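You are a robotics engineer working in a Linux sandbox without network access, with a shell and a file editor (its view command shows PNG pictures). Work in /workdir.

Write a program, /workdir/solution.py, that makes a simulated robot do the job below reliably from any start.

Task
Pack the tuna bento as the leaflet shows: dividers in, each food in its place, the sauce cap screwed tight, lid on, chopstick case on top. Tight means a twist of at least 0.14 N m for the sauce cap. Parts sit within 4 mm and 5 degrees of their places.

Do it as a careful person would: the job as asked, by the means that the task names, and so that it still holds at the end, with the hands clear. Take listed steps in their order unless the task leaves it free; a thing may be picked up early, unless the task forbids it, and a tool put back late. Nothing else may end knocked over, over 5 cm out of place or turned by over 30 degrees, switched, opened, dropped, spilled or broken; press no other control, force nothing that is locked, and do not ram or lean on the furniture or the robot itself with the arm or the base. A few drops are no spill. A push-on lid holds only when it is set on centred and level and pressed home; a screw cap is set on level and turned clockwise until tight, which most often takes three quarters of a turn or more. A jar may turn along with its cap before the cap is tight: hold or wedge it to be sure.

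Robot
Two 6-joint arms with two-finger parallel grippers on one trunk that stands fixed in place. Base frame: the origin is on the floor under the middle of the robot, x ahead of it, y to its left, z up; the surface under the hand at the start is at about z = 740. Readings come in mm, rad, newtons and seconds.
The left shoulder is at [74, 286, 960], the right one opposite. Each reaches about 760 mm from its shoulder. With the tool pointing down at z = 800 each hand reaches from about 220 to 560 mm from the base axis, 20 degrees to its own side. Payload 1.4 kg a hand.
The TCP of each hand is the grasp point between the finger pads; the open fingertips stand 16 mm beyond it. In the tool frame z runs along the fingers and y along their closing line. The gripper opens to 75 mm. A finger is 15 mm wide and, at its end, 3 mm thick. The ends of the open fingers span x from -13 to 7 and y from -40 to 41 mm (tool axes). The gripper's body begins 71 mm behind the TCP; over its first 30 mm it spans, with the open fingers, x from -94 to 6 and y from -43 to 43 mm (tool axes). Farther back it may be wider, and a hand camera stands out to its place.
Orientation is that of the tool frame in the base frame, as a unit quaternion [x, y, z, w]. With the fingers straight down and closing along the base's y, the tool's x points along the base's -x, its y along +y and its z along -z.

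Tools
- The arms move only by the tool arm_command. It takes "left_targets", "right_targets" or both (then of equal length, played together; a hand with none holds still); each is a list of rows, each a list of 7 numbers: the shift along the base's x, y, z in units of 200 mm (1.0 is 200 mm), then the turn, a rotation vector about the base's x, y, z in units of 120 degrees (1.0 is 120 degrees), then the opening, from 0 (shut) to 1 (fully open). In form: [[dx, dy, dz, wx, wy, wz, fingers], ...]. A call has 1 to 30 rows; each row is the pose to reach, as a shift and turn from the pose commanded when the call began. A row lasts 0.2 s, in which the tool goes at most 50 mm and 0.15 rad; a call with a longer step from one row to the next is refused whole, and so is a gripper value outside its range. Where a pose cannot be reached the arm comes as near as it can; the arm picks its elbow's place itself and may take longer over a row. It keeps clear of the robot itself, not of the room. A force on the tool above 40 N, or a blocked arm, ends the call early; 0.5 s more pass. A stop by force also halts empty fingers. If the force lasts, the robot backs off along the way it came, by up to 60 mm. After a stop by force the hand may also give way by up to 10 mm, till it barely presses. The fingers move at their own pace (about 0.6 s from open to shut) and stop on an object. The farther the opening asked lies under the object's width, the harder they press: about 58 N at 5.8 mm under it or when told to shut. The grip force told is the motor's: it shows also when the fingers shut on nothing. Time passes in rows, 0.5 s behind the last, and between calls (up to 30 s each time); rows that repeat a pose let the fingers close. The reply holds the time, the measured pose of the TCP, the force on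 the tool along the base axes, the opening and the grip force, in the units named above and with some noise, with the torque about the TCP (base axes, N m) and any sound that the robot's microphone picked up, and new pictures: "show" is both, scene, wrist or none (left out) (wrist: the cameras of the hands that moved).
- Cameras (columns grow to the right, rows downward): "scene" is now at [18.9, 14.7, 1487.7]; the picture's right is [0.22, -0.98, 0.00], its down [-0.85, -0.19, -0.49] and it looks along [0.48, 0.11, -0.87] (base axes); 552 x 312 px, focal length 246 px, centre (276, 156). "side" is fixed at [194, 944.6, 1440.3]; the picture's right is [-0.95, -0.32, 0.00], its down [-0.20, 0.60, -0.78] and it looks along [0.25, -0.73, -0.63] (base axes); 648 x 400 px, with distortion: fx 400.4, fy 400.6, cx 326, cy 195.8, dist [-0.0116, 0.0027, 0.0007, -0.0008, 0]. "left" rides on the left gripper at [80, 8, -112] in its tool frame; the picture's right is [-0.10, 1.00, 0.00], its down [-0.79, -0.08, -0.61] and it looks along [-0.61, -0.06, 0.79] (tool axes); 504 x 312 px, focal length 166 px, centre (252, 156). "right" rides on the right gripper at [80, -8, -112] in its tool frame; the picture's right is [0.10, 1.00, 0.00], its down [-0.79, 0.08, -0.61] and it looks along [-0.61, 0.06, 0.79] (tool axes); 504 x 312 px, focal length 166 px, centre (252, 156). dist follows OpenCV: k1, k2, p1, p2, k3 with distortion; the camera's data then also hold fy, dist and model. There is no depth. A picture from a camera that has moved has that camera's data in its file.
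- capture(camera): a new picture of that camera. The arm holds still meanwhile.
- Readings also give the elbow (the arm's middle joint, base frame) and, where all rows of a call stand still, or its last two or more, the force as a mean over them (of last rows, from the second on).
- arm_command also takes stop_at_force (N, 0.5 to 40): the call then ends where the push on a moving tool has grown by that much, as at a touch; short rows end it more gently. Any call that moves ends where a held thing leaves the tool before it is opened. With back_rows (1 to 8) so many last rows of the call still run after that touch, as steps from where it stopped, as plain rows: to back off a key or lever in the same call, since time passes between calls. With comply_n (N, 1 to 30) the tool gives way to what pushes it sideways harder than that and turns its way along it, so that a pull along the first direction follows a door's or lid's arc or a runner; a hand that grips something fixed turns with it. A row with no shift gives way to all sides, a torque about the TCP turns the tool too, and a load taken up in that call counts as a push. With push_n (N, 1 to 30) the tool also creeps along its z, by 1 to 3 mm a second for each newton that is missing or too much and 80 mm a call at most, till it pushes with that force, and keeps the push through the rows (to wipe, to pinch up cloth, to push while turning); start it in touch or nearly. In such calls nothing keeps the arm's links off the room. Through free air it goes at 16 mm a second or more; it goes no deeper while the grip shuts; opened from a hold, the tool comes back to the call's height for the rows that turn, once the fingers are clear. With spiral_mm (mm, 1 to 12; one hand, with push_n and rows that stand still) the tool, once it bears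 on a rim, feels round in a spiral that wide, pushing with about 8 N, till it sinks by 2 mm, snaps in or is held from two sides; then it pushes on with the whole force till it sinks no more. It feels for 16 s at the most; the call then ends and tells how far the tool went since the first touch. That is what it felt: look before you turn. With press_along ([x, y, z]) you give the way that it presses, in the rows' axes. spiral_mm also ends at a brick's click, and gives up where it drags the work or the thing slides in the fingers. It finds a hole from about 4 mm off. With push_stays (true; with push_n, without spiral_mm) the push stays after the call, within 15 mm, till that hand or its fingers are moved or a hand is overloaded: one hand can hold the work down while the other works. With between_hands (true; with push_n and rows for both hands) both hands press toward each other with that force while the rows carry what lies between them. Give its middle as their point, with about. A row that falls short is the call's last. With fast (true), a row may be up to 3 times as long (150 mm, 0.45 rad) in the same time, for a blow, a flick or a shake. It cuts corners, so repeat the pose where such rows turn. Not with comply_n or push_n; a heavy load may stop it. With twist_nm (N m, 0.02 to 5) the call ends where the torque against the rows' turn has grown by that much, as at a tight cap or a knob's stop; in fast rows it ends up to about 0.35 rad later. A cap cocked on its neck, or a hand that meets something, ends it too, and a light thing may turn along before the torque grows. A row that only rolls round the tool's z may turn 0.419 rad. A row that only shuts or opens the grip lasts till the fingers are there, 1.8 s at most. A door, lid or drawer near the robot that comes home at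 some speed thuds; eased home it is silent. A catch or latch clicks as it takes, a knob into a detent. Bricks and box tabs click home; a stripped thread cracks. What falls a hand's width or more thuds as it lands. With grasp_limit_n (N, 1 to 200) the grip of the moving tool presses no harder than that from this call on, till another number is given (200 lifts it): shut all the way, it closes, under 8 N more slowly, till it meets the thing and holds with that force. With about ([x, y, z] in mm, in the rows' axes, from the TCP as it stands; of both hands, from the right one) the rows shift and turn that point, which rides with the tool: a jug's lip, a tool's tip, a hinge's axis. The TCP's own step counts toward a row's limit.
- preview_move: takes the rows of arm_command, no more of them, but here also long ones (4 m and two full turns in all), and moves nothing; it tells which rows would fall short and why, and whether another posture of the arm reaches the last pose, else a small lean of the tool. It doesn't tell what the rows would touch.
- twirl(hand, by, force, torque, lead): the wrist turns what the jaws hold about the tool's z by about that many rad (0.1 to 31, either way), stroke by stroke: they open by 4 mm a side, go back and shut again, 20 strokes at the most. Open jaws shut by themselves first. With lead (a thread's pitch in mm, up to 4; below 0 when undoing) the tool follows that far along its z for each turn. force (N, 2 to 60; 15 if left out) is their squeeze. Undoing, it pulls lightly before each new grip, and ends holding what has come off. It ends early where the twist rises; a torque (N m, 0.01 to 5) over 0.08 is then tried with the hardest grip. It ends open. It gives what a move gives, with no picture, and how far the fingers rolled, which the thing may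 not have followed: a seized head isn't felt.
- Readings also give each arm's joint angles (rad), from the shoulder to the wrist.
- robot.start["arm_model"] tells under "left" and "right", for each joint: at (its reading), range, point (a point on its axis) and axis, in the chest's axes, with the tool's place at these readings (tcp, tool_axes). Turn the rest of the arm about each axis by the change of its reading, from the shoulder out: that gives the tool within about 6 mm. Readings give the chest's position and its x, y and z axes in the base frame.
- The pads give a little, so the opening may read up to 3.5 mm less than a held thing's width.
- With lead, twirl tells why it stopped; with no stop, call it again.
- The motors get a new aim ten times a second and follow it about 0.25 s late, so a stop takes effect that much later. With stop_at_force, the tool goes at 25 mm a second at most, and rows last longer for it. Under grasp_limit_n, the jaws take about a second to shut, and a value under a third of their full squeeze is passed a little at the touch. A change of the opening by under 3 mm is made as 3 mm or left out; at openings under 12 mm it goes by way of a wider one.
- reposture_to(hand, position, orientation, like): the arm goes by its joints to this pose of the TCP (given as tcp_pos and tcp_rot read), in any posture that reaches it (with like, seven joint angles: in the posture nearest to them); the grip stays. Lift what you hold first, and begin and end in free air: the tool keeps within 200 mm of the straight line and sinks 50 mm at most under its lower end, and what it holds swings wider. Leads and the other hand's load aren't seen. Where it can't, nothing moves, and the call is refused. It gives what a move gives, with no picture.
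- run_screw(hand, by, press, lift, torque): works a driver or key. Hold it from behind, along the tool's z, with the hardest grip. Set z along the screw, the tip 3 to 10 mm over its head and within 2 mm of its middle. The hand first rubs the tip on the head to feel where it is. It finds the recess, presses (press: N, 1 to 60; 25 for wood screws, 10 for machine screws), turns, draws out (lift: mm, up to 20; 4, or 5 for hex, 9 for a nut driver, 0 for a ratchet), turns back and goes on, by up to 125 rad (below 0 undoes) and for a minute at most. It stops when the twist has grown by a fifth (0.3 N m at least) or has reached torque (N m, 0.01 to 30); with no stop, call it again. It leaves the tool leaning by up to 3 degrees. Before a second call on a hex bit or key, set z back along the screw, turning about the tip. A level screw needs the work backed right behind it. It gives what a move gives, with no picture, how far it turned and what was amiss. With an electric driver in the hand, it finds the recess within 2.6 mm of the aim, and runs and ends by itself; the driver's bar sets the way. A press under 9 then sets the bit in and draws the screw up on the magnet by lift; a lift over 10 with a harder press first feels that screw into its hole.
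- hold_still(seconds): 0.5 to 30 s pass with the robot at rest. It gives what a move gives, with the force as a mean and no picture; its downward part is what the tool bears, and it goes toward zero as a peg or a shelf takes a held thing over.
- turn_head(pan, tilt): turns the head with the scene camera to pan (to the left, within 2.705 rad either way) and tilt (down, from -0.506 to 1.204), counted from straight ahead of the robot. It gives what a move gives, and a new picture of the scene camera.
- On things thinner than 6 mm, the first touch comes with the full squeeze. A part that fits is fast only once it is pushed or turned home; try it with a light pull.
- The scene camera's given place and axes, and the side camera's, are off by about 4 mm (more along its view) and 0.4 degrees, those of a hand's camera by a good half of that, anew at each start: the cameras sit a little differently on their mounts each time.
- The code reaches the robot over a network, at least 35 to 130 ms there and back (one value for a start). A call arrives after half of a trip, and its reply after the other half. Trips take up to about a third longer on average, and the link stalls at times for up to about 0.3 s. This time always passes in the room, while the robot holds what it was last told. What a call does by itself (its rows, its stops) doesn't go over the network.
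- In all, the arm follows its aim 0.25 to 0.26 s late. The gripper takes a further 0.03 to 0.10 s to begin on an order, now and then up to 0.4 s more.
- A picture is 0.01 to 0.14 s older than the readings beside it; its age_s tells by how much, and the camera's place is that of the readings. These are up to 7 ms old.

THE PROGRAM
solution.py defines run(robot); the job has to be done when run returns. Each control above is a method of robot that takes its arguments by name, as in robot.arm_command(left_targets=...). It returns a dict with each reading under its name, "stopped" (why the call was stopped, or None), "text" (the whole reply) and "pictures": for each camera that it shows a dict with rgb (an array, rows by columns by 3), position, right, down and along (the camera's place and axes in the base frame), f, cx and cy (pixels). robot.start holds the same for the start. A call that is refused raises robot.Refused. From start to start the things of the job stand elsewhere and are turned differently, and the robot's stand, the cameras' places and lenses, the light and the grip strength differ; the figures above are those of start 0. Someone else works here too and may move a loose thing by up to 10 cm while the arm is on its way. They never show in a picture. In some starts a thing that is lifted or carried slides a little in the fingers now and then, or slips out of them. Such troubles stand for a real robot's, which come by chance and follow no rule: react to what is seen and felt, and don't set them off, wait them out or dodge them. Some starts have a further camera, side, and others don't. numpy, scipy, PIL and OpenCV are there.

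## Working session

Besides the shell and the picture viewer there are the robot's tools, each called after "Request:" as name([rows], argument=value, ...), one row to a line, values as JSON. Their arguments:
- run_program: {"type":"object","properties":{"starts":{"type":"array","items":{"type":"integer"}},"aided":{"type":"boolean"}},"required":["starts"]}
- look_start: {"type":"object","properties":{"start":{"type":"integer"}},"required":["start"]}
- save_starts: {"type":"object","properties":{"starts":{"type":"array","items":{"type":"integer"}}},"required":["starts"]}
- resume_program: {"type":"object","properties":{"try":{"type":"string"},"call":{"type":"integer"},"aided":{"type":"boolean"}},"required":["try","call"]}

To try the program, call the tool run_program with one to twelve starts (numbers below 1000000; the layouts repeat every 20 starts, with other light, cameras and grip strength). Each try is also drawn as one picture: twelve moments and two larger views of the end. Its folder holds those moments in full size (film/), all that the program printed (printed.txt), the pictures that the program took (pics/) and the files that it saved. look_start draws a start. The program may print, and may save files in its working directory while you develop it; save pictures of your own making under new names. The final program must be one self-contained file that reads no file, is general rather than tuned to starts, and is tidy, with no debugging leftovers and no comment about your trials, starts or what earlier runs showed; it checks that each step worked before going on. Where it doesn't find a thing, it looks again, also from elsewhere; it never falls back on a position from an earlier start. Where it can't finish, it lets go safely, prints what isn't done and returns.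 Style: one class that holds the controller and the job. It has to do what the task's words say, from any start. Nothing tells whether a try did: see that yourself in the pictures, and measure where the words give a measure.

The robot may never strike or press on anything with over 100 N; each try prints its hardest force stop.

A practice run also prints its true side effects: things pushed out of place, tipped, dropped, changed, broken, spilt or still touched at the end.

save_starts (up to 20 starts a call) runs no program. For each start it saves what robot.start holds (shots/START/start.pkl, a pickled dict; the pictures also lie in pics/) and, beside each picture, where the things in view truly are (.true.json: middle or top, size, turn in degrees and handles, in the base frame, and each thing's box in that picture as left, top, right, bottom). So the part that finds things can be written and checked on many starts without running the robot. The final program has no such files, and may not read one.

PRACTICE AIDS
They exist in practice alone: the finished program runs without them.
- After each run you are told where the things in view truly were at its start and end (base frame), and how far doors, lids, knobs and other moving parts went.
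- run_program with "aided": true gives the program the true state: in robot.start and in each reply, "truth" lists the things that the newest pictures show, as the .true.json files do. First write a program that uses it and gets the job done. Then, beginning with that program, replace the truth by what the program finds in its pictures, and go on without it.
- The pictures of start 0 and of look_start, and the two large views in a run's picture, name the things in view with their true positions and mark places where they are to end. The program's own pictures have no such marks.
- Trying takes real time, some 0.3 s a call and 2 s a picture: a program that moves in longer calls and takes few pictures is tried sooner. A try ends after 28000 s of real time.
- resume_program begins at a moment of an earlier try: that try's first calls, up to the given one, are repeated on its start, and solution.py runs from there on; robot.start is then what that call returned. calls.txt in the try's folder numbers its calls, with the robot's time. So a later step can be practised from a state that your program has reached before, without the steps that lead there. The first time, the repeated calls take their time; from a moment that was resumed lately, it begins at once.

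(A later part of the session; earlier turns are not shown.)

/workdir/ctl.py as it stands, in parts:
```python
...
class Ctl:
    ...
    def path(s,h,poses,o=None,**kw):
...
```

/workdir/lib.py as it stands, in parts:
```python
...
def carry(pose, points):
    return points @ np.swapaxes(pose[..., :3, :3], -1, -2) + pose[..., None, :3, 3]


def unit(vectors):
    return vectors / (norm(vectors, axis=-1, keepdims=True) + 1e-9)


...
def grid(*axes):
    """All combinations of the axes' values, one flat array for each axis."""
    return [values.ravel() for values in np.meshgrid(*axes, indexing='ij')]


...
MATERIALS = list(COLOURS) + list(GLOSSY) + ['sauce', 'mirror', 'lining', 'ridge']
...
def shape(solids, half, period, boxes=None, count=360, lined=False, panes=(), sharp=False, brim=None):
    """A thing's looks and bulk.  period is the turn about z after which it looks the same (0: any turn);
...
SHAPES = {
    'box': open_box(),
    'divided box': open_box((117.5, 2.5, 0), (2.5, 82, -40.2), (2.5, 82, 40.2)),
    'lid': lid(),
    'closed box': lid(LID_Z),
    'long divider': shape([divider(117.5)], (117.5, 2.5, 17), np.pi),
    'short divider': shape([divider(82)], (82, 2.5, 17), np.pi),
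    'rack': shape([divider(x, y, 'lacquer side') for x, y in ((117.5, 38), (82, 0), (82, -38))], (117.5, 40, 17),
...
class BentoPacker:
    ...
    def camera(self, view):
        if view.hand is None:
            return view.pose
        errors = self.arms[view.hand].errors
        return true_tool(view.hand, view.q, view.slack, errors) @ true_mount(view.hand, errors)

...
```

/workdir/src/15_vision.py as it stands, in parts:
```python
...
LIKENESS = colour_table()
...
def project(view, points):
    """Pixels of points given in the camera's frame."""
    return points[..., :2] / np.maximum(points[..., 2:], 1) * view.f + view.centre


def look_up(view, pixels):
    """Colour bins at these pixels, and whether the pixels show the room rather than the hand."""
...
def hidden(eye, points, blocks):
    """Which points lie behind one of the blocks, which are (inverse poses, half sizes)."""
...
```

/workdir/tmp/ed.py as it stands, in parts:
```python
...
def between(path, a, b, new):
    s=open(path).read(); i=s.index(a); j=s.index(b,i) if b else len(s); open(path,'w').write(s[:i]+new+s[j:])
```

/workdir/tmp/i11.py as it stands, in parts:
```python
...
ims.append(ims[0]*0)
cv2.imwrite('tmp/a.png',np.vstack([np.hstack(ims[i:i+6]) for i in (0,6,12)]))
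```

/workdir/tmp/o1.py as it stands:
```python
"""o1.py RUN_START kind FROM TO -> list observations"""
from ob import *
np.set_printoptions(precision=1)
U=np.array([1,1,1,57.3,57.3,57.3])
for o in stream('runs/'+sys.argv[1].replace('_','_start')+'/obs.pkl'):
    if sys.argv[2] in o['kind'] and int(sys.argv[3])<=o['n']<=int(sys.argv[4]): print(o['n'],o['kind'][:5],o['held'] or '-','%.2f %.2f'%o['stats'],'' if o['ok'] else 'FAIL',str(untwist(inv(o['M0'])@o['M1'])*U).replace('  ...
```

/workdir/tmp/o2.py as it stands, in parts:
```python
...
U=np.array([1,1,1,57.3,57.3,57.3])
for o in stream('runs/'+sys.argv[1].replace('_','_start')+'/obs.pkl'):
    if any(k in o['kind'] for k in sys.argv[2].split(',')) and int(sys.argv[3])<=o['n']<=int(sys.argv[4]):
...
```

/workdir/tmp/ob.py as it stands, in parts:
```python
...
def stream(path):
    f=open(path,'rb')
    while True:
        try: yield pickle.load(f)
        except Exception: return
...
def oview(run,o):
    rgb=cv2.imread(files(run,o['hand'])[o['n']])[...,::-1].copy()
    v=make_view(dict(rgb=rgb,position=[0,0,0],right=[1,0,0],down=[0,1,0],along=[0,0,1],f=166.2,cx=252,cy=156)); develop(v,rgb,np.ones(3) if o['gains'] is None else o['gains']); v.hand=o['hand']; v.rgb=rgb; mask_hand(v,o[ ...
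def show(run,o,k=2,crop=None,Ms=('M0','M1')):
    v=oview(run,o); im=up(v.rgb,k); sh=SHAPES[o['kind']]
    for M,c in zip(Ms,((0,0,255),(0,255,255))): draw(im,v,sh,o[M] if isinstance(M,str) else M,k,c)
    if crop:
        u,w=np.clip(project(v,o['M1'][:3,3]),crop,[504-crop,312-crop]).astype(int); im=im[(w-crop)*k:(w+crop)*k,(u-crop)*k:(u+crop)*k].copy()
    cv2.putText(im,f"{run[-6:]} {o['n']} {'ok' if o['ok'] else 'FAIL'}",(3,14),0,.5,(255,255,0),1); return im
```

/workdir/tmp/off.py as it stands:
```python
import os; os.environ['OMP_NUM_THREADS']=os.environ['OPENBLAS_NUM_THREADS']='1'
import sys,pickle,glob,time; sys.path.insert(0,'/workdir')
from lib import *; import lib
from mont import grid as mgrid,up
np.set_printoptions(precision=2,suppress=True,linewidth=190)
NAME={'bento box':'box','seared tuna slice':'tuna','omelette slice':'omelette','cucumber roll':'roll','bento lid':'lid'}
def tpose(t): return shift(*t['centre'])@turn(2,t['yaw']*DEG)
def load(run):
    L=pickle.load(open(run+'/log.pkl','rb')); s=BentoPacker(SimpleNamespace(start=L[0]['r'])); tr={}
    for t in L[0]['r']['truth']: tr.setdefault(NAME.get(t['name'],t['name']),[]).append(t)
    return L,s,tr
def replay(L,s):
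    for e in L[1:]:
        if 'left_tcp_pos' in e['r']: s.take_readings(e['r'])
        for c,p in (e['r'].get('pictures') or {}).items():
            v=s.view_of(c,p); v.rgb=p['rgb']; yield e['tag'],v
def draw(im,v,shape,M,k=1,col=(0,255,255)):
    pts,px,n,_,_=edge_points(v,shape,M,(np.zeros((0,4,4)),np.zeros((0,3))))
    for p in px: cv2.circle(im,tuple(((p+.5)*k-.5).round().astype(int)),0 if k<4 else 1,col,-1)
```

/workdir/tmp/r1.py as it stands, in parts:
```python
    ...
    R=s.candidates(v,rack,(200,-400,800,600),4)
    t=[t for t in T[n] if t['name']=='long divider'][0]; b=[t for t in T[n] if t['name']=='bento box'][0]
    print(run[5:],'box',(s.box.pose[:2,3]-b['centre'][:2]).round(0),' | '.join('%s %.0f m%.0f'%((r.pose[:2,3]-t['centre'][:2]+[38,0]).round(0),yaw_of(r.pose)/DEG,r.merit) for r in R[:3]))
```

```bash
cd /workdir && cp -r src src_ctx11 && cat tmp/ed.py tmp/ob.py && cat src/16_room.py
```

```text
import os; os.chdir('/workdir')
def sub(path, old, new):
    s=open(path).read(); assert old in s, (path, old[:60]); open(path,'w').write(s.replace(old,new,1))
def between(path, a, b, new):
    s=open(path).read(); i=s.index(a); j=s.index(b,i) if b else len(s); open(path,'w').write(s[:i]+new+s[j:])
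from off import *
import json
def stream(path):
    f=open(path,'rb')
    while True:
        try: yield pickle.load(f)
        except Exception: return
def rundir(r): return sorted(glob.glob(f'runs/{r}*'))[0]
def pic(run,n,cam):
    j=json.load(open(f'{run}/pics/{n:03d}_{cam}.json')); j=j.get('camera',j); j['rgb']=cv2.imread(f'{run}/pics/{n:03d}_{cam}.png')[...,::-1].copy(); return j
import functools
@functools.cache
def files(run,cam):
    F=sorted([f for f in glob.glob(f'{run}/pics/*_{cam}.png') if '/000_' not in f],key=lambda f:int(f.split('/')[-1].split('_')[0]))
    N=[n for n,name,kw,r in stream(run+'/calls.pkl') if kw.get('camera')==cam or (name=='turn_head' and cam=='scene')]
    return dict(zip(N[::-1],F[::-1]) if len(F)>len(N) else zip(N,F))
def oview(run,o):
    rgb=cv2.imread(files(run,o['hand'])[o['n']])[...,::-1].copy()
    v=make_view(dict(rgb=rgb,position=[0,0,0],right=[1,0,0],down=[0,1,0],along=[0,0,1],f=166.2,cx=252,cy=156)); develop(v,rgb,np.ones(3) if o['gains'] is None else o['gains']); v.hand=o['hand']; v.rgb=rgb; mask_hand(v,o['width']); return v
def show(run,o,k=2,crop=None,Ms=('M0','M1')):
    v=oview(run,o); im=up(v.rgb,k); sh=SHAPES[o['kind']]
    for M,c in zip(Ms,((0,0,255),(0,255,255))): draw(im,v,sh,o[M] if isinstance(M,str) else M,k,c)
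    if crop:
        u,w=np.clip(project(v,o['M1'][:3,3]),crop,[504-crop,312-crop]).astype(int); im=im[(w-crop)*k:(w+crop)*k,(u-crop)*k:(u+crop)*k].copy()
    cv2.putText(im,f"{run[-6:]} {o['n']} {'ok' if o['ok'] else 'FAIL'}",(3,14),0,.5,(255,255,0),1); return im
# ---------------------------------------------------------------- distances

def distances(points, solids):
    """Distance of each point from the nearest solid (pose, half sizes, corner radius), up to 60 mm."""
    flat = points.reshape(-1, 3).astype(np.float32)
    least, low, high = np.full(len(flat), 60.0), flat.min(0, initial=1e4), flat.max(0, initial=-1e4)
    for pose, half, corner in solids:
        middle, extent = pose[:3, 3], abs(pose[:3, :3]) @ half + 60
        if (middle - extent < high).all() and (middle + extent > low).all():
            near = np.flatnonzero(abs(flat[:, 2] - middle[2]) < extent[2])
            near = near[(abs(flat[near, :2] - middle[:2]) < extent[:2]).all(1)]
            x, y, z = (abs((flat[near] - middle) @ pose[:3, :3]) - half + [corner, corner, 0]).T
            side = np.hypot(x.clip(0), y.clip(0)) + np.minimum(np.maximum(x, y), 0) - corner
            gap = np.hypot(side.clip(0), z.clip(0)) + np.minimum(np.maximum(side, z), 0)
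            least[near] = np.minimum(least[near], gap)
    return least.reshape(points.shape[:-1])


def hand_points(opening, step=5):
    """Balls (x, y, z, radius) that stand for the hand, in the tool's frame."""
    fingers = finger_points(opening, step).reshape(-1, 3)
    return np.r_[np.c_[fingers, np.zeros(len(fingers))], np.c_[BODY_POINTS, np.full(len(BODY_POINTS), 8)]]


def opened(balls, openings):
    """The points of a shut hand's balls, with the fingers moved to each of these openings."""
    sides = np.repeat([1, -1, 0], [(len(balls) - len(BODY_POINTS)) // 2] * 2 + [len(BODY_POINTS)])
    return balls[:, :3] + sides[:, None] * [0, 0.5, 0] * openings[..., None, None]


def corner_points(shape, step=12):
    """Points along the edges of the shape's bulk."""
    x, y, z = shape.half
    if not shape.period:
        angle, height = grid(np.arange(16) * np.pi / 8, [-z, z])
        return np.c_[x * np.cos(angle), x * np.sin(angle), height]
    points = np.c_[tuple(grid(*(np.linspace(-1, 1, int(2 * half / step) + 2) for half in shape.half)))]
    return points[(abs(points) == 1).sum(1) >= 2] * shape.half


def straight(start, goal, step, slow=True):
    """Poses along a straight way, at most step mm apart, closer together towards the end."""
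    way = untwist(inv(start) @ goal)
    count = max(norm(way[:3]) / step, norm(way[3:]) * 250 / step, 1)
    share = np.linspace(0, 1, int(count) + 2)[1:]
    return start @ twist((share * (1.6 - 0.6 * share) if slow else share)[:, None] * way)


def in_sight(hand, tools, points):
    """Which points the hand's camera sees beside the open fingers, at each of the tool's poses."""
    seen = carry(inv(tools @ CAMERA_MOUNT[hand]), points)
    u, v = np.moveaxis(seen[..., :2] / seen[..., 2:].clip(1), -1, 0)
    return (abs(u) < 1.3) & (abs(v) < 0.8) & ((v < -0.22) | (abs(u) > 0.8 + v) | (abs(u) < 0.1) & (v < 0.1))
```

```bash
cd /workdir && cat >> src/15_vision.py <<'E'

def lengthwise(view, shape, pose, blocks):
    """How far along its length a slender red thing lies from this pose, by where the red ends; 0 if no end shows."""
    x, _, z = shape.half
    steps = np.arange(-28, 29)
    points = carry(pose, np.c_[np.r_[steps - x, steps + x], np.zeros(114), np.full(114, z)])
    bins, seen = look_up(view, project(view, points))
    clear = seen & (points[:, 2] > 30) & (norm(points, axis=1) < 300) & ~hidden(np.zeros(3), 3 * points, blocks)
    ends = clear.reshape(2, -1).all(1)
    red = ends * [-1, 1] @ LIKENESS[MATERIALS.index('lacquer'), bins].reshape(2, -1) / max(ends.sum(), 1)
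    last = np.argmax(np.cumsum(red)[4:-5]) + 4
    return steps[last] + 0.5 if min(red[:last + 1].mean(), -red[last + 1:].mean()) > 0.6 else 0

E
./build.sh lib; cat > tmp/l1.py <<'E'
from ob import *
import collections
for r in sys.argv[1:]:
  for run in sorted(glob.glob(f'runs/{r}*')):
    out=[]
    for o in stream(run+'/obs.pkl'):
        if o['ok'] and ('divider' in o['kind'] or o['kind']=='case') and o['held']!='box':
            d=lengthwise(oview(run,o),SHAPES[o['kind']],o['M1'],o['blocks'])
            out.append(f"{o['n']}{o['kind'][0]}{'H' if o['held'] else ''}:{d:g}" if d else '.')
    print(run[5:],' '.join(out).replace('. ','.'))
E
python tmp/l1.py 032
```

```text
032_start0 14l:1.5 ..47l:0.5 47s:0.5 54l:0.5 54s:-2.5 54s:1.5 104c:4.5 ....119c:2.5 .....183s:1.5 185s:0.5 187s:0.5 190s:0.5 193sH:1.5 212s:-0.5 214s:0.5 216s:0.5 219s:0.5 222sH:0.5 533c:1.5 674c:7.5 1141c:2.5 1143c:0.5 1145c:-1.5 1148c:0.5 1151cH:2.5 1153cH:7.5 .1178cH:8.5 1180cH:5.5 .1210cH:4.5 1213cH:5.5 .1244cH:5.5 1246cH:5.5 ....1302cH:-4.5 1305cH:-4.5 ...1343cH:5.5 1346cH:8.5 .1376cH:6.5 1378cH:5.5 ..1435cH:5.5 1437cH:3.5 ..1470cH:3.5 .
032_start1 ...32l:-0.5 .55l:1.5 ..60s:0.5 60c:1.5 .102c:1.5 102s:0.5 ....134s:0.5 136s:0.5 138s:0.5 140s:0.5 143sH:1.5 166s:0.5 168s:0.5 170s:0.5 173sH:0.5 249c:-6.5 393c:-4.5 487c:-4.5
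032_start2 ....70s:-2.5 70s:-1.5 .72s:-2.5 72s:-0.5 88s:-0.5 113c:3.5 .....131c:0.5 143c:0.5 .......230s:1.5 230s:1.5 .242c:-1.5 242s:-5.5 242s:-18.5 .....293s:0.5 295s:1.5 298s:1.5 300s:2.5 303s:0.5 306sH:0.5
032_start3 ....46l:0.5 46s:-0.5 .53l:0.5 53s:-1.5 115c:-0.5
032_start4 ........65s:0.5 ...81s:-1.5 81s:-5.5 83c:-4.5 ......187s:0.5 189s:0.5 191s:0.5 194sH:0.5 213s:-0.5 215s:1.5 217s:0.5 220sH:0.5 ......780c:-0.5 .1137c:4.5 1139c:3.5 .....1159c:3.5 1161c:1.5 ......1199cH:-6.5 .1221cH:9.5 1223cH:10.5 .
032_start5 ....56l:-0.5 108c:-6.5 .....125c:-1.5 .....176s:1.5 178s:1.5 180s:1.5 184s:1.5 187sH:0.5 208s:1.5 210s:0.5 212s:0.5 215s:0.5 218sH:0.5 1100c:-2.5 1102c:-4.5 1104c:-5.5 1107c:-5.5 1110cH:-6.5 ...
032_start6 ........133c:4.5 .....150c:3.5 167c:-2.5 .........
032_start7 ..56s:2.5 .104s:1.5 104s:0.5 ....140s:0.5 142s:1.5 144s:0.5 148s:3.5 151sH:2.5 156sH:2.5 156s:-1.5 169sH:0.5 169s:-1.5 181s:1.5 .192s:9.5 194s:8.5 197s:13.5 .233s:1.5 235s:1.5 237s:1.5 241s:1.5 244sH:1.5
```

```bash
cd /workdir && python - <<'E'
import sys; sys.path.insert(0,'tmp')
from ed import *
between('src/15_vision.py','def lengthwise',None,'''def lengthwise(view, shape, pose, blocks):
    """How far along its length a slender red thing lies from this pose, by where the red ends under the camera.
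    It is 0 if that end doesn't show clearly."""
    (x, _, z), eye, steps = shape.half, inv(pose)[:3, 3], np.arange(-28, 29)
    line = np.c_[np.sign(eye[0]) * (x + steps), 0 * steps, np.full(len(steps), z if abs(eye[0]) < x else -z)]
    bins, seen = look_up(view, project(view, carry(pose, line)))
    steep = (unit(eye - line)[:, 2] > 0.82) & (eye[2] < 260)
    clear = seen & steep & ~hidden(np.zeros(3), 3 * carry(pose, line), blocks)
    if clear.sum() < 14:
        return 0
    red = LIKENESS[MATERIALS.index('lacquer'), bins[clear]]
    last = np.argmax(np.cumsum(red)[4:-5]) + 4
    inner, outer = steps[clear][last:last + 2]
    sharp = outer == inner + 1 and min(red[:last + 1].mean(), -red[last + 1:].mean()) > 0.6
    return sharp * np.sign(eye[0]) * (inner + 0.5)

''')
E
./build.sh lib; python tmp/l1.py 032 031 | cut -c1-700
```

```text
032_start0 ...............146l:-0.5 148l:-0.5 150l:-0.5 153lH:-0.5 183s:-5.5 185s:-5.5 187s:-6.5 190s:-8.5 193sH:-7.5 212s:-6.5 214s:-6.5 216s:-7.5 219s:-9.5 222sH:-9.5 533c:-4.5 ......................................
032_start1 .............109l:1.5 111l:1.5 113l:0.5 116lH:-0.5 134s:-3.5 136s:-4.5 138s:-6.5 140s:-6.5 143sH:-5.5 166s:-3.5 168s:-4.5 170s:-6.5 173sH:-5.5 .393c:4.5 487c:5.5
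032_start2 ..................151l:6.5 ............244l:0.5 246l:0.5 248l:0.5 251l:0.5 254lH:-0.5 293s:-4.5 295s:-5.5 298s:-5.5 ...
032_start3 ..........
032_start4 .............81s:14.5 83c:7.5 ..147l:0.5 149l:-0.5 151l:0.5 154lH:-0.5 187s:-4.5 189s:-5.5 191s:-7.5 194sH:-7.5 213s:-5.5 215s:-5.5 217s:-6.5 220sH:-7.5 .467c:-0.5 ....780c:1.5 .....................
032_start5 ......110c:13.5 113c:16.5 115c:15.5 118cH:14.5 ..146l:-0.5 148l:-0.5 150l:-19.5 .156lH:-16.5 176s:-2.5 178s:-5.5 180s:-6.5 184s:-8.5 187sH:-7.5 208s:-3.5 210s:-5.5 212s:-6.5 215s:-6.5 218sH:-7.5 ........
032_start6 .........................
032_start7 ......111l:-2.5 113l:-0.5 115l:-0.5 118lH:-0.5 140s:-3.5 142s:-6.5 144s:-7.5 148s:-7.5 151sH:-7.5 156sH:-2.5 .169sH:-6.5 .181s:-2.5 ......235s:-9.5 .241s:-9.5 .
031_start0 ...............154l:-0.5 156l:0.5 158l:-0.5 161l:-0.5 164lH:-0.5 195s:-5.5 197s:-6.5 200s:-6.5 202s:-7.5 205s:-7.5 208sH:-8.5 227s:-3.5 229s:-5.5 231s:-7.5 234s:-8.5 237sH:-8.5 709c:-2.5 ................
031_start1 ............67s:-13.5 .....113l:-0.5 115l:1.5 117l:0.5 120l:0.5 123lH:-0.5 141s:-3.5 143s:-4.5 145s:-6.5 148s:-6.5 151sH:-6.5 177s:-2.5 179s:-2.5 181s:-5.5 184sH:-6.5 .467c:7.5
031_start2 ...............79s:0.5 .......142l:0.5 144l:0.5 146l:0.5 150l:-0.5 153lH:-0.5 ...165l:-0.5 .173l:0.5 175l:0.5 177l:-0.5 180l:0.5 183lH:-0.5 208s:-3.5 ....245s:-2.5 247s:-4.5 ...
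031_start3 ...............175l:1.5 177l:0.5 179l:-0.5 181l:0.5 184lH:-0.5 228s:-4.5 230s:-6.5 .235s:-7.5 .261s:-5.5 263s:-7.5 .268s:-7.5 ...
031_start4 ....................80s:-0.5 129l:2.5 131l:1.5 134l:2.5 136l:3.5 139lH:3.5 169lH:0.5 185lH:-0.5
031_start5 .......96c:18.5 98c:19.5 101c:18.5 104cH:20.5 ..134l:0.5 ....177s:-3.5 179s:-4.5 182s:-3.5 184s:-7.5 187s:-7.5 .213s:-3.5 215s:-5.5 218s:-7.5 220s:-8.5 223s:-7.5 226sH:-7.5 .
031_start6 
031_start7 ......42s:0.5 .......112l:0.5 114l:0.5 116l:-0.5 119lH:-0.5 141s:-5.5 143s:-6.5 145s:-9.5 149s:-7.5 152sH:-9.5 184s:-4.5 186s:-7.5 188s:-9.5 ...
```

```bash
cd /workdir && python - <<'E'
import sys; sys.path.insert(0,'tmp')
from ob import *
ims=[]
for r,n,k in [('032_start5',148,'long divider'),('032_start5',150,'long divider'),('032_start5',156,'long divider'),('032_start2',151,'long divider'),('032_start5',113,'case'),('032_start5',118,'case'),('032_start0',1143,'case'),('032_start0',187,'short divider')]:
    run='runs/'+r
    o=[o for o in stream(run+'/obs.pkl') if o['n']==n and o['kind']==k][-1]
    im=show(run,o,3,Ms=('M1',))[:560,560:960].copy(); cv2.putText(im,f'{r} {n}',(3,14),0,.5,(255,255,0),1); ims.append(im)
cv2.imwrite('tmp/a.png',np.vstack([np.hstack(ims[:4]),np.hstack(ims[4:])]))
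E
```

```text
(no output)
```

View /workdir/tmp/a.png

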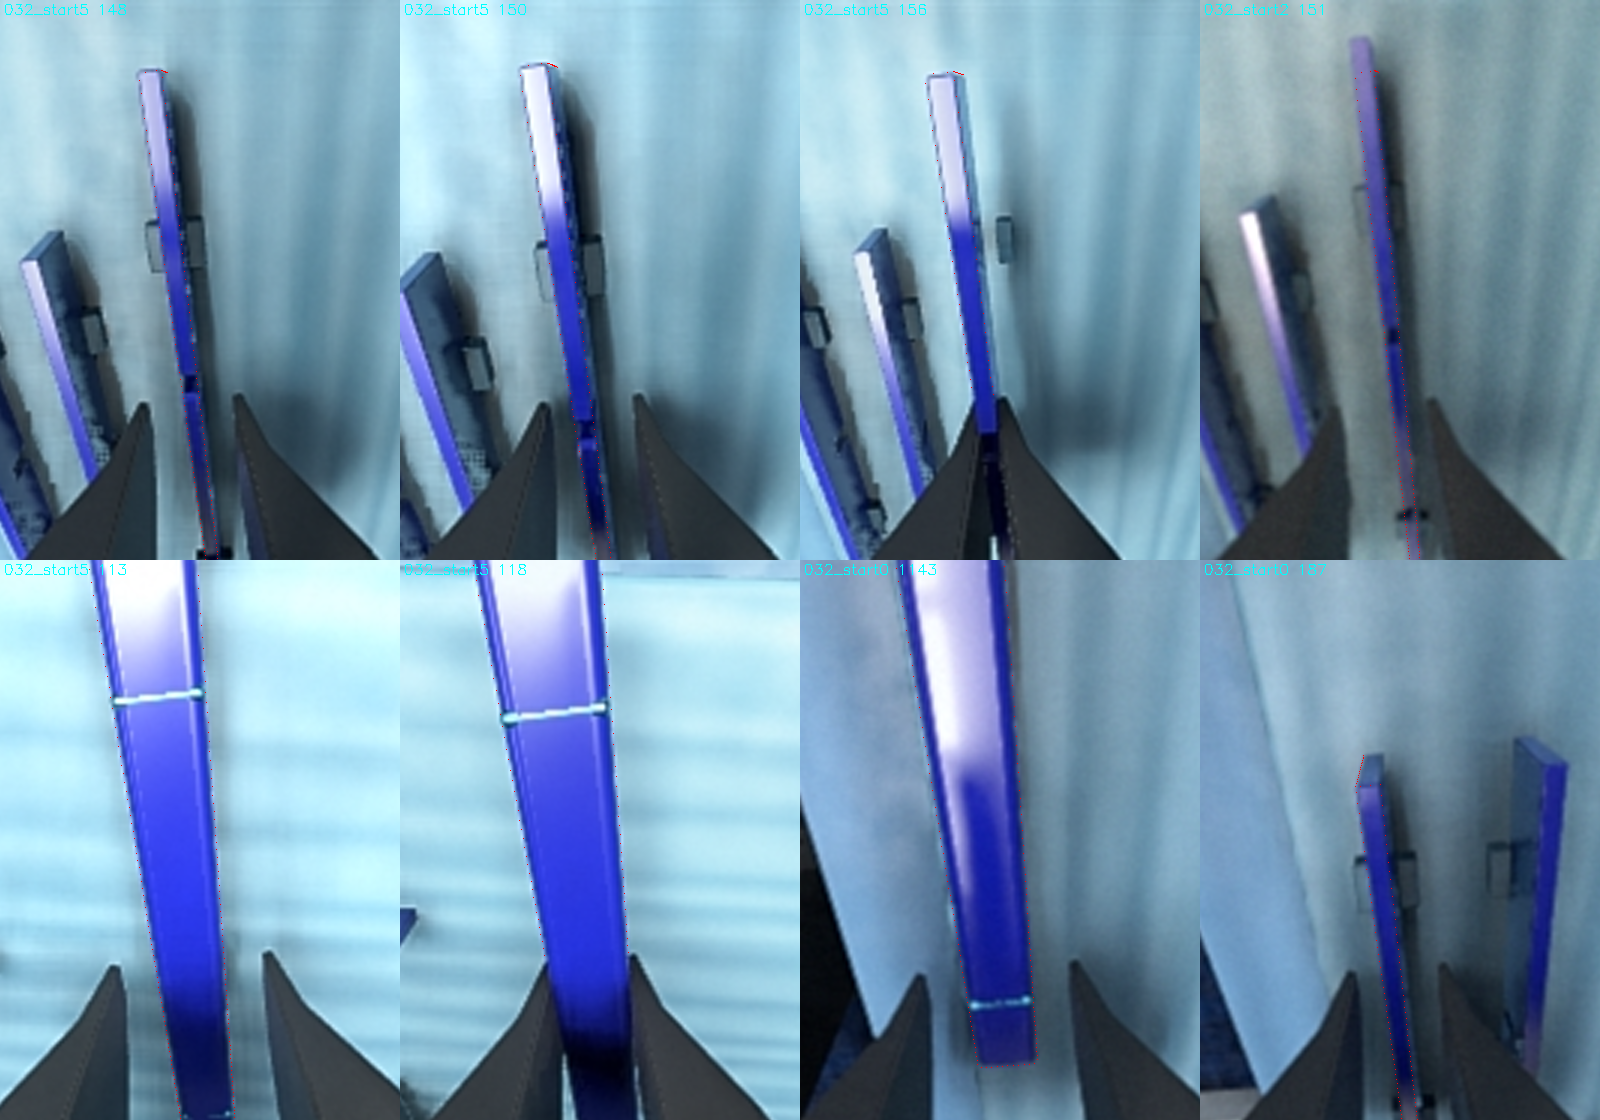

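```bash
cd /workdir && python - <<'E'
import sys; sys.path.insert(0,'tmp')
from ed import *
between('src/15_vision.py','def lengthwise',None,'''def lengthwise(view, shape, pose, blocks):
    """How far along its length a divider lies from this pose, by where its top ends under the camera.
    It is 0 if that end doesn't show clearly."""
    eye, steps = inv(pose)[:3, 3], np.arange(-28, 29)
    line = np.c_[np.sign(eye[0]) * (shape.half[0] + steps), 0 * steps, 0 * steps + shape.half[2]]
    bins, seen = look_up(view, project(view, carry(pose, line)))
    clear = seen & (unit(eye - line)[:, 2] > 0.85) & ~hidden(np.zeros(3), 3 * carry(pose, line), blocks)
    if not clear.all() or eye[2] > 220:
        return 0
    red = LIKENESS[MATERIALS.index('ridge'), bins] + 0.3
    last = np.argmax(np.cumsum(red)[4:-5]) + 4
    return np.sign(eye[0]) * steps[last] * (min(red[:last + 1].mean(), -red[last + 1:].mean()) > 0.3)

''')
E
./build.sh lib; sed -i "s/('divider' in o\['kind'\] or o\['kind'\]=='case')/'divider' in o['kind']/" tmp/l1.py; python tmp/l1.py 032 031 | cut -c1-700; sed -i 's/if not clear.all() or/if clear[14:].mean()<.7 or/' lib.py; python tmp/l1.py 032 | cut -c1-700
```

```text
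032_start0 ............183s:1 185s:1 187s:1 ..212s:-1 ....
032_start1 ..............134s:1 136s:3 138s:1 140s:3 143sH:3 166s:3 168s:2 170s:3 .
032_start2 ........72s:-1 ........230s:1 ...............
032_start3 .........
032_start4 .....................213s:1 215s:1 217s:1 220sH:1
032_start5 ...........178s:1 ...208s:1 ..215s:2 .
032_start6 .................
032_start7 ...104s:2 .....140s:2 142s:1 .148s:3 151sH:4 156sH:2 156s:-2 .169s:-2 181s:1 .....233s:1 235s:1 ...
031_start0 .............197s:1 .202s:2 205s:4 .227s:1 229s:1 231s:1 ..
031_start1 ....................141s:2 143s:1 145s:1 148s:4 151sH:5 .179s:1 181s:3 .
031_start2 ......................159s:1 .......208s:1 ...218sH:2 245s:1 247s:1 249s:1 253s:1 256sH:1
031_start3 .............228s:1 230s:2 .235s:3 ..263s:1 .268s:-1 271sH:3
031_start4 ........................
031_start5 ...........177s:1 179s:19 .......220s:1 ..
031_start6 
031_start7 ...........105s:1 .....141s:1 .145s:2 ..184s:1 .188s:3 191sH:4
032_start0 ........146l:16 ...183s:1 185s:1 187s:1 ..212s:-1 ....
032_start1 ..............134s:1 136s:3 138s:1 140s:3 143sH:3 166s:3 168s:2 170s:3 .
032_start2 ........72s:-1 ........230s:1 230s:1 ..............
032_start3 .........
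032_start4 ..........81s:-10 ..........213s:1 215s:1 217s:1 220sH:1
032_start5 ...........178s:1 ...208s:1 ..215s:2 .
032_start6 .................
032_start7 ...104s:2 .....140s:2 142s:1 .148s:3 151sH:4 156sH:2 156s:-2 .169s:-2 181s:1 190s:6 ....233s:1 235s:1 237s:1 241s:1 244sH:1
```

```bash
cd /workdir && python - <<'E'
import sys; sys.path.insert(0,'tmp')
from ed import *
between('src/15_vision.py','def lengthwise',None,'''def lengthwise(view, shape, pose):
    """How far along its length a divider lies from this pose, by where its top ceases to differ from what lies on
    either side of it.  It is 0 unless the camera is over one end, and that shows clearly."""
    eye, steps = inv(pose)[:3, 3], np.arange(-24, 25)
    lines = np.c_[tuple(grid(np.sign(eye[0]) * (shape.half[0] + steps), [-6, 0, 6], shape.half[2]))].reshape(-1, 3, 3)
    pixels = project(view, carry(pose, lines)).astype(np.float32)
    if unit(eye - lines)[..., 2].min() < 0.85 or eye[2] > 220 or not look_up(view, pixels[:36])[1].all():
        return 0
    colour = cv2.remap(view.colour, pixels[..., 0], pixels[..., 1], cv2.INTER_LINEAR, borderMode=cv2.BORDER_REPLICATE)
    contrast = norm(np.diff(colour, axis=1), axis=2).min(1)
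    top = np.clip(contrast / (0.45 * np.median(contrast[:12]) + 3) - 1, -0.7, 0.7)
    last = np.argmax(np.cumsum(top)[4:-5]) + 4
    return np.sign(eye[0]) * steps[last] * (min(top[:last + 1].mean(), -top[last + 1:].mean()) > 0.4)

''')
E
./build.sh lib; sed -i "s/,o\['blocks'\])/)/" tmp/l1.py; python tmp/l1.py 032 031 030| cut -c1-700
```

```text
032_start0 ........146l:-1 148l:-1 ....187s:1 190s:1 .212s:-1 .216s:2 .222sH:4
032_start1 ..............134s:1 136s:1 138s:1 .143sH:1 ....
032_start2 ..........151l:5 ......230s:1 .........293s:1 295s:1 298s:2 300s:1 303s:-1 306sH:1
032_start3 .........
032_start4 .............147l:-1 .....191s:1 194sH:1 .215s:1 217s:2 220sH:5
032_start5 .....146l:-1 ......180s:-3 ....212s:1 .218sH:3
032_start6 .................
032_start7 ...104s:1 .111l:-3 113l:-1 ..140s:-1 ...151sH:6 156sH:3 156s:-3 .169s:-3 .......235s:1 ...
031_start0 .......154l:-1 ........205s:1 ...231s:2 234s:1 237sH:4
031_start1 ....................141s:-1 ..148s:1 151sH:1 ...184sH:4
031_start2 ................142l:-1 ........173l:-1 ....208s:-1 210s:1 .215s:1 ....253s:1 256sH:2
031_start3 ........175l:1 .....230s:-1 ....263s:-1 ..271sH:2
031_start4 .................129l:1 .134l:1 ....
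031_start5 ......134l:-1 .....179s:1 182s:1 184s:-3 187s:-4 190sH:1 ...220s:1 .226sH:4
031_start6 
031_start7 ...........105s:1 .112l:-1 .......152sH:1 .186s:-1 .191sH:3
030_start0 ...............
030_start1 .................246l:-1 .
030_start13 ........
030_start14 .........
030_start2 ..............
030_start3 ...........
030_start4 ........................
030_start7 .....107s:2 .
030_start9 ...............
```

```bash
cd /workdir && python tmp/o1.py 032_2 'long divider' 0 185 | cut -c1-150; python - <<'E'
import sys; sys.path.insert(0,'tmp')
from ob import *
run='runs/032_start2'; ims=[]
for o in stream(run+'/obs.pkl'):
    if 150<o['n']<166 and o['kind']=='long divider':
        v=oview(run,o); print(o['n'],lengthwise(v,SHAPES[o['kind']],o['M1']),inv(o['M1'])[:3,3].round())
        im=show(run,o,3,Ms=('M1',))[:560,600:900,::-1].copy(); ims.append(im)
cv2.imwrite('tmp/a.png',np.hstack(ims[:5]))
E
```

```text
29 long  - 0.37 0.65  [-33.7  8.9 -3.9 -0.3  0.4 -1.9] sd [9.4 9.3 1.9 0.4 0.4 1.2]
31 long  - 0.65 0.47  [19.5 -1.3 -0.8 -0.1 -0.2 -0.3] sd [6.3 2.1 2.2 0.4 0.4 0.3]
34 long  - 0.77 0.79  [ 0.5 1.8 1.4 0. -0.  0.2] sd [2.4 1.4 1.7 0.4 0.3 0.3]
70 long  - 0.88 0.81  [ 3.7 1.7 4.2 0. -0.6 0.4] sd [2.6 2.8 2.2 0.5 0.4 0.3]
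72 long  - 0.80 0.72  [ 4.4 1.  1.9 0. -0.5 0.1] sd [2.4 1.9 1.5 0.4 0.4 0.3]
88 long  - 0.83 0.29 FAIL [ 0. 0. 0. -0. 0. -0.] sd [1.6 1.1 0.9 0.3 0.3 0.2]
151 long  - 0.84 0.86  [ 1.1 -0. -0.6 0.1 -0.1 0. ] sd [2.1 1.6 1.3 0.4 0.4 0.3]
153 long  - 0.79 0.68  [-0.2 -0.7 0.1 -0. -0.  0.1] sd [1. 0.9 1.1 0.3 0.3 0.2]
155 long  - 0.75 0.57  [ 0.2 0.1 -0.1 0. -0.1 0.1] sd [1.2 0.8 1.1 0.3 0.3 0.2]
158 long  - 0.63 0.47  [-0. -0.1 0. -0. -0. -0. ] sd [1.2 0.6 1.1 0.3 0.3 0.2]
161 long  left 0.56 0.81  [-0.5 -0. -0.1 0.  0.1 0.1] sd [1. 0.5 1.6 0.5 0.7 0.2]
151 5.0 [115.  -9. 180.]
153 0 [115. -11. 153.]
155 0 [114. -12. 126.]
158 0 [116. -10. 124.]
161 0 [116. -11. 124.]
```

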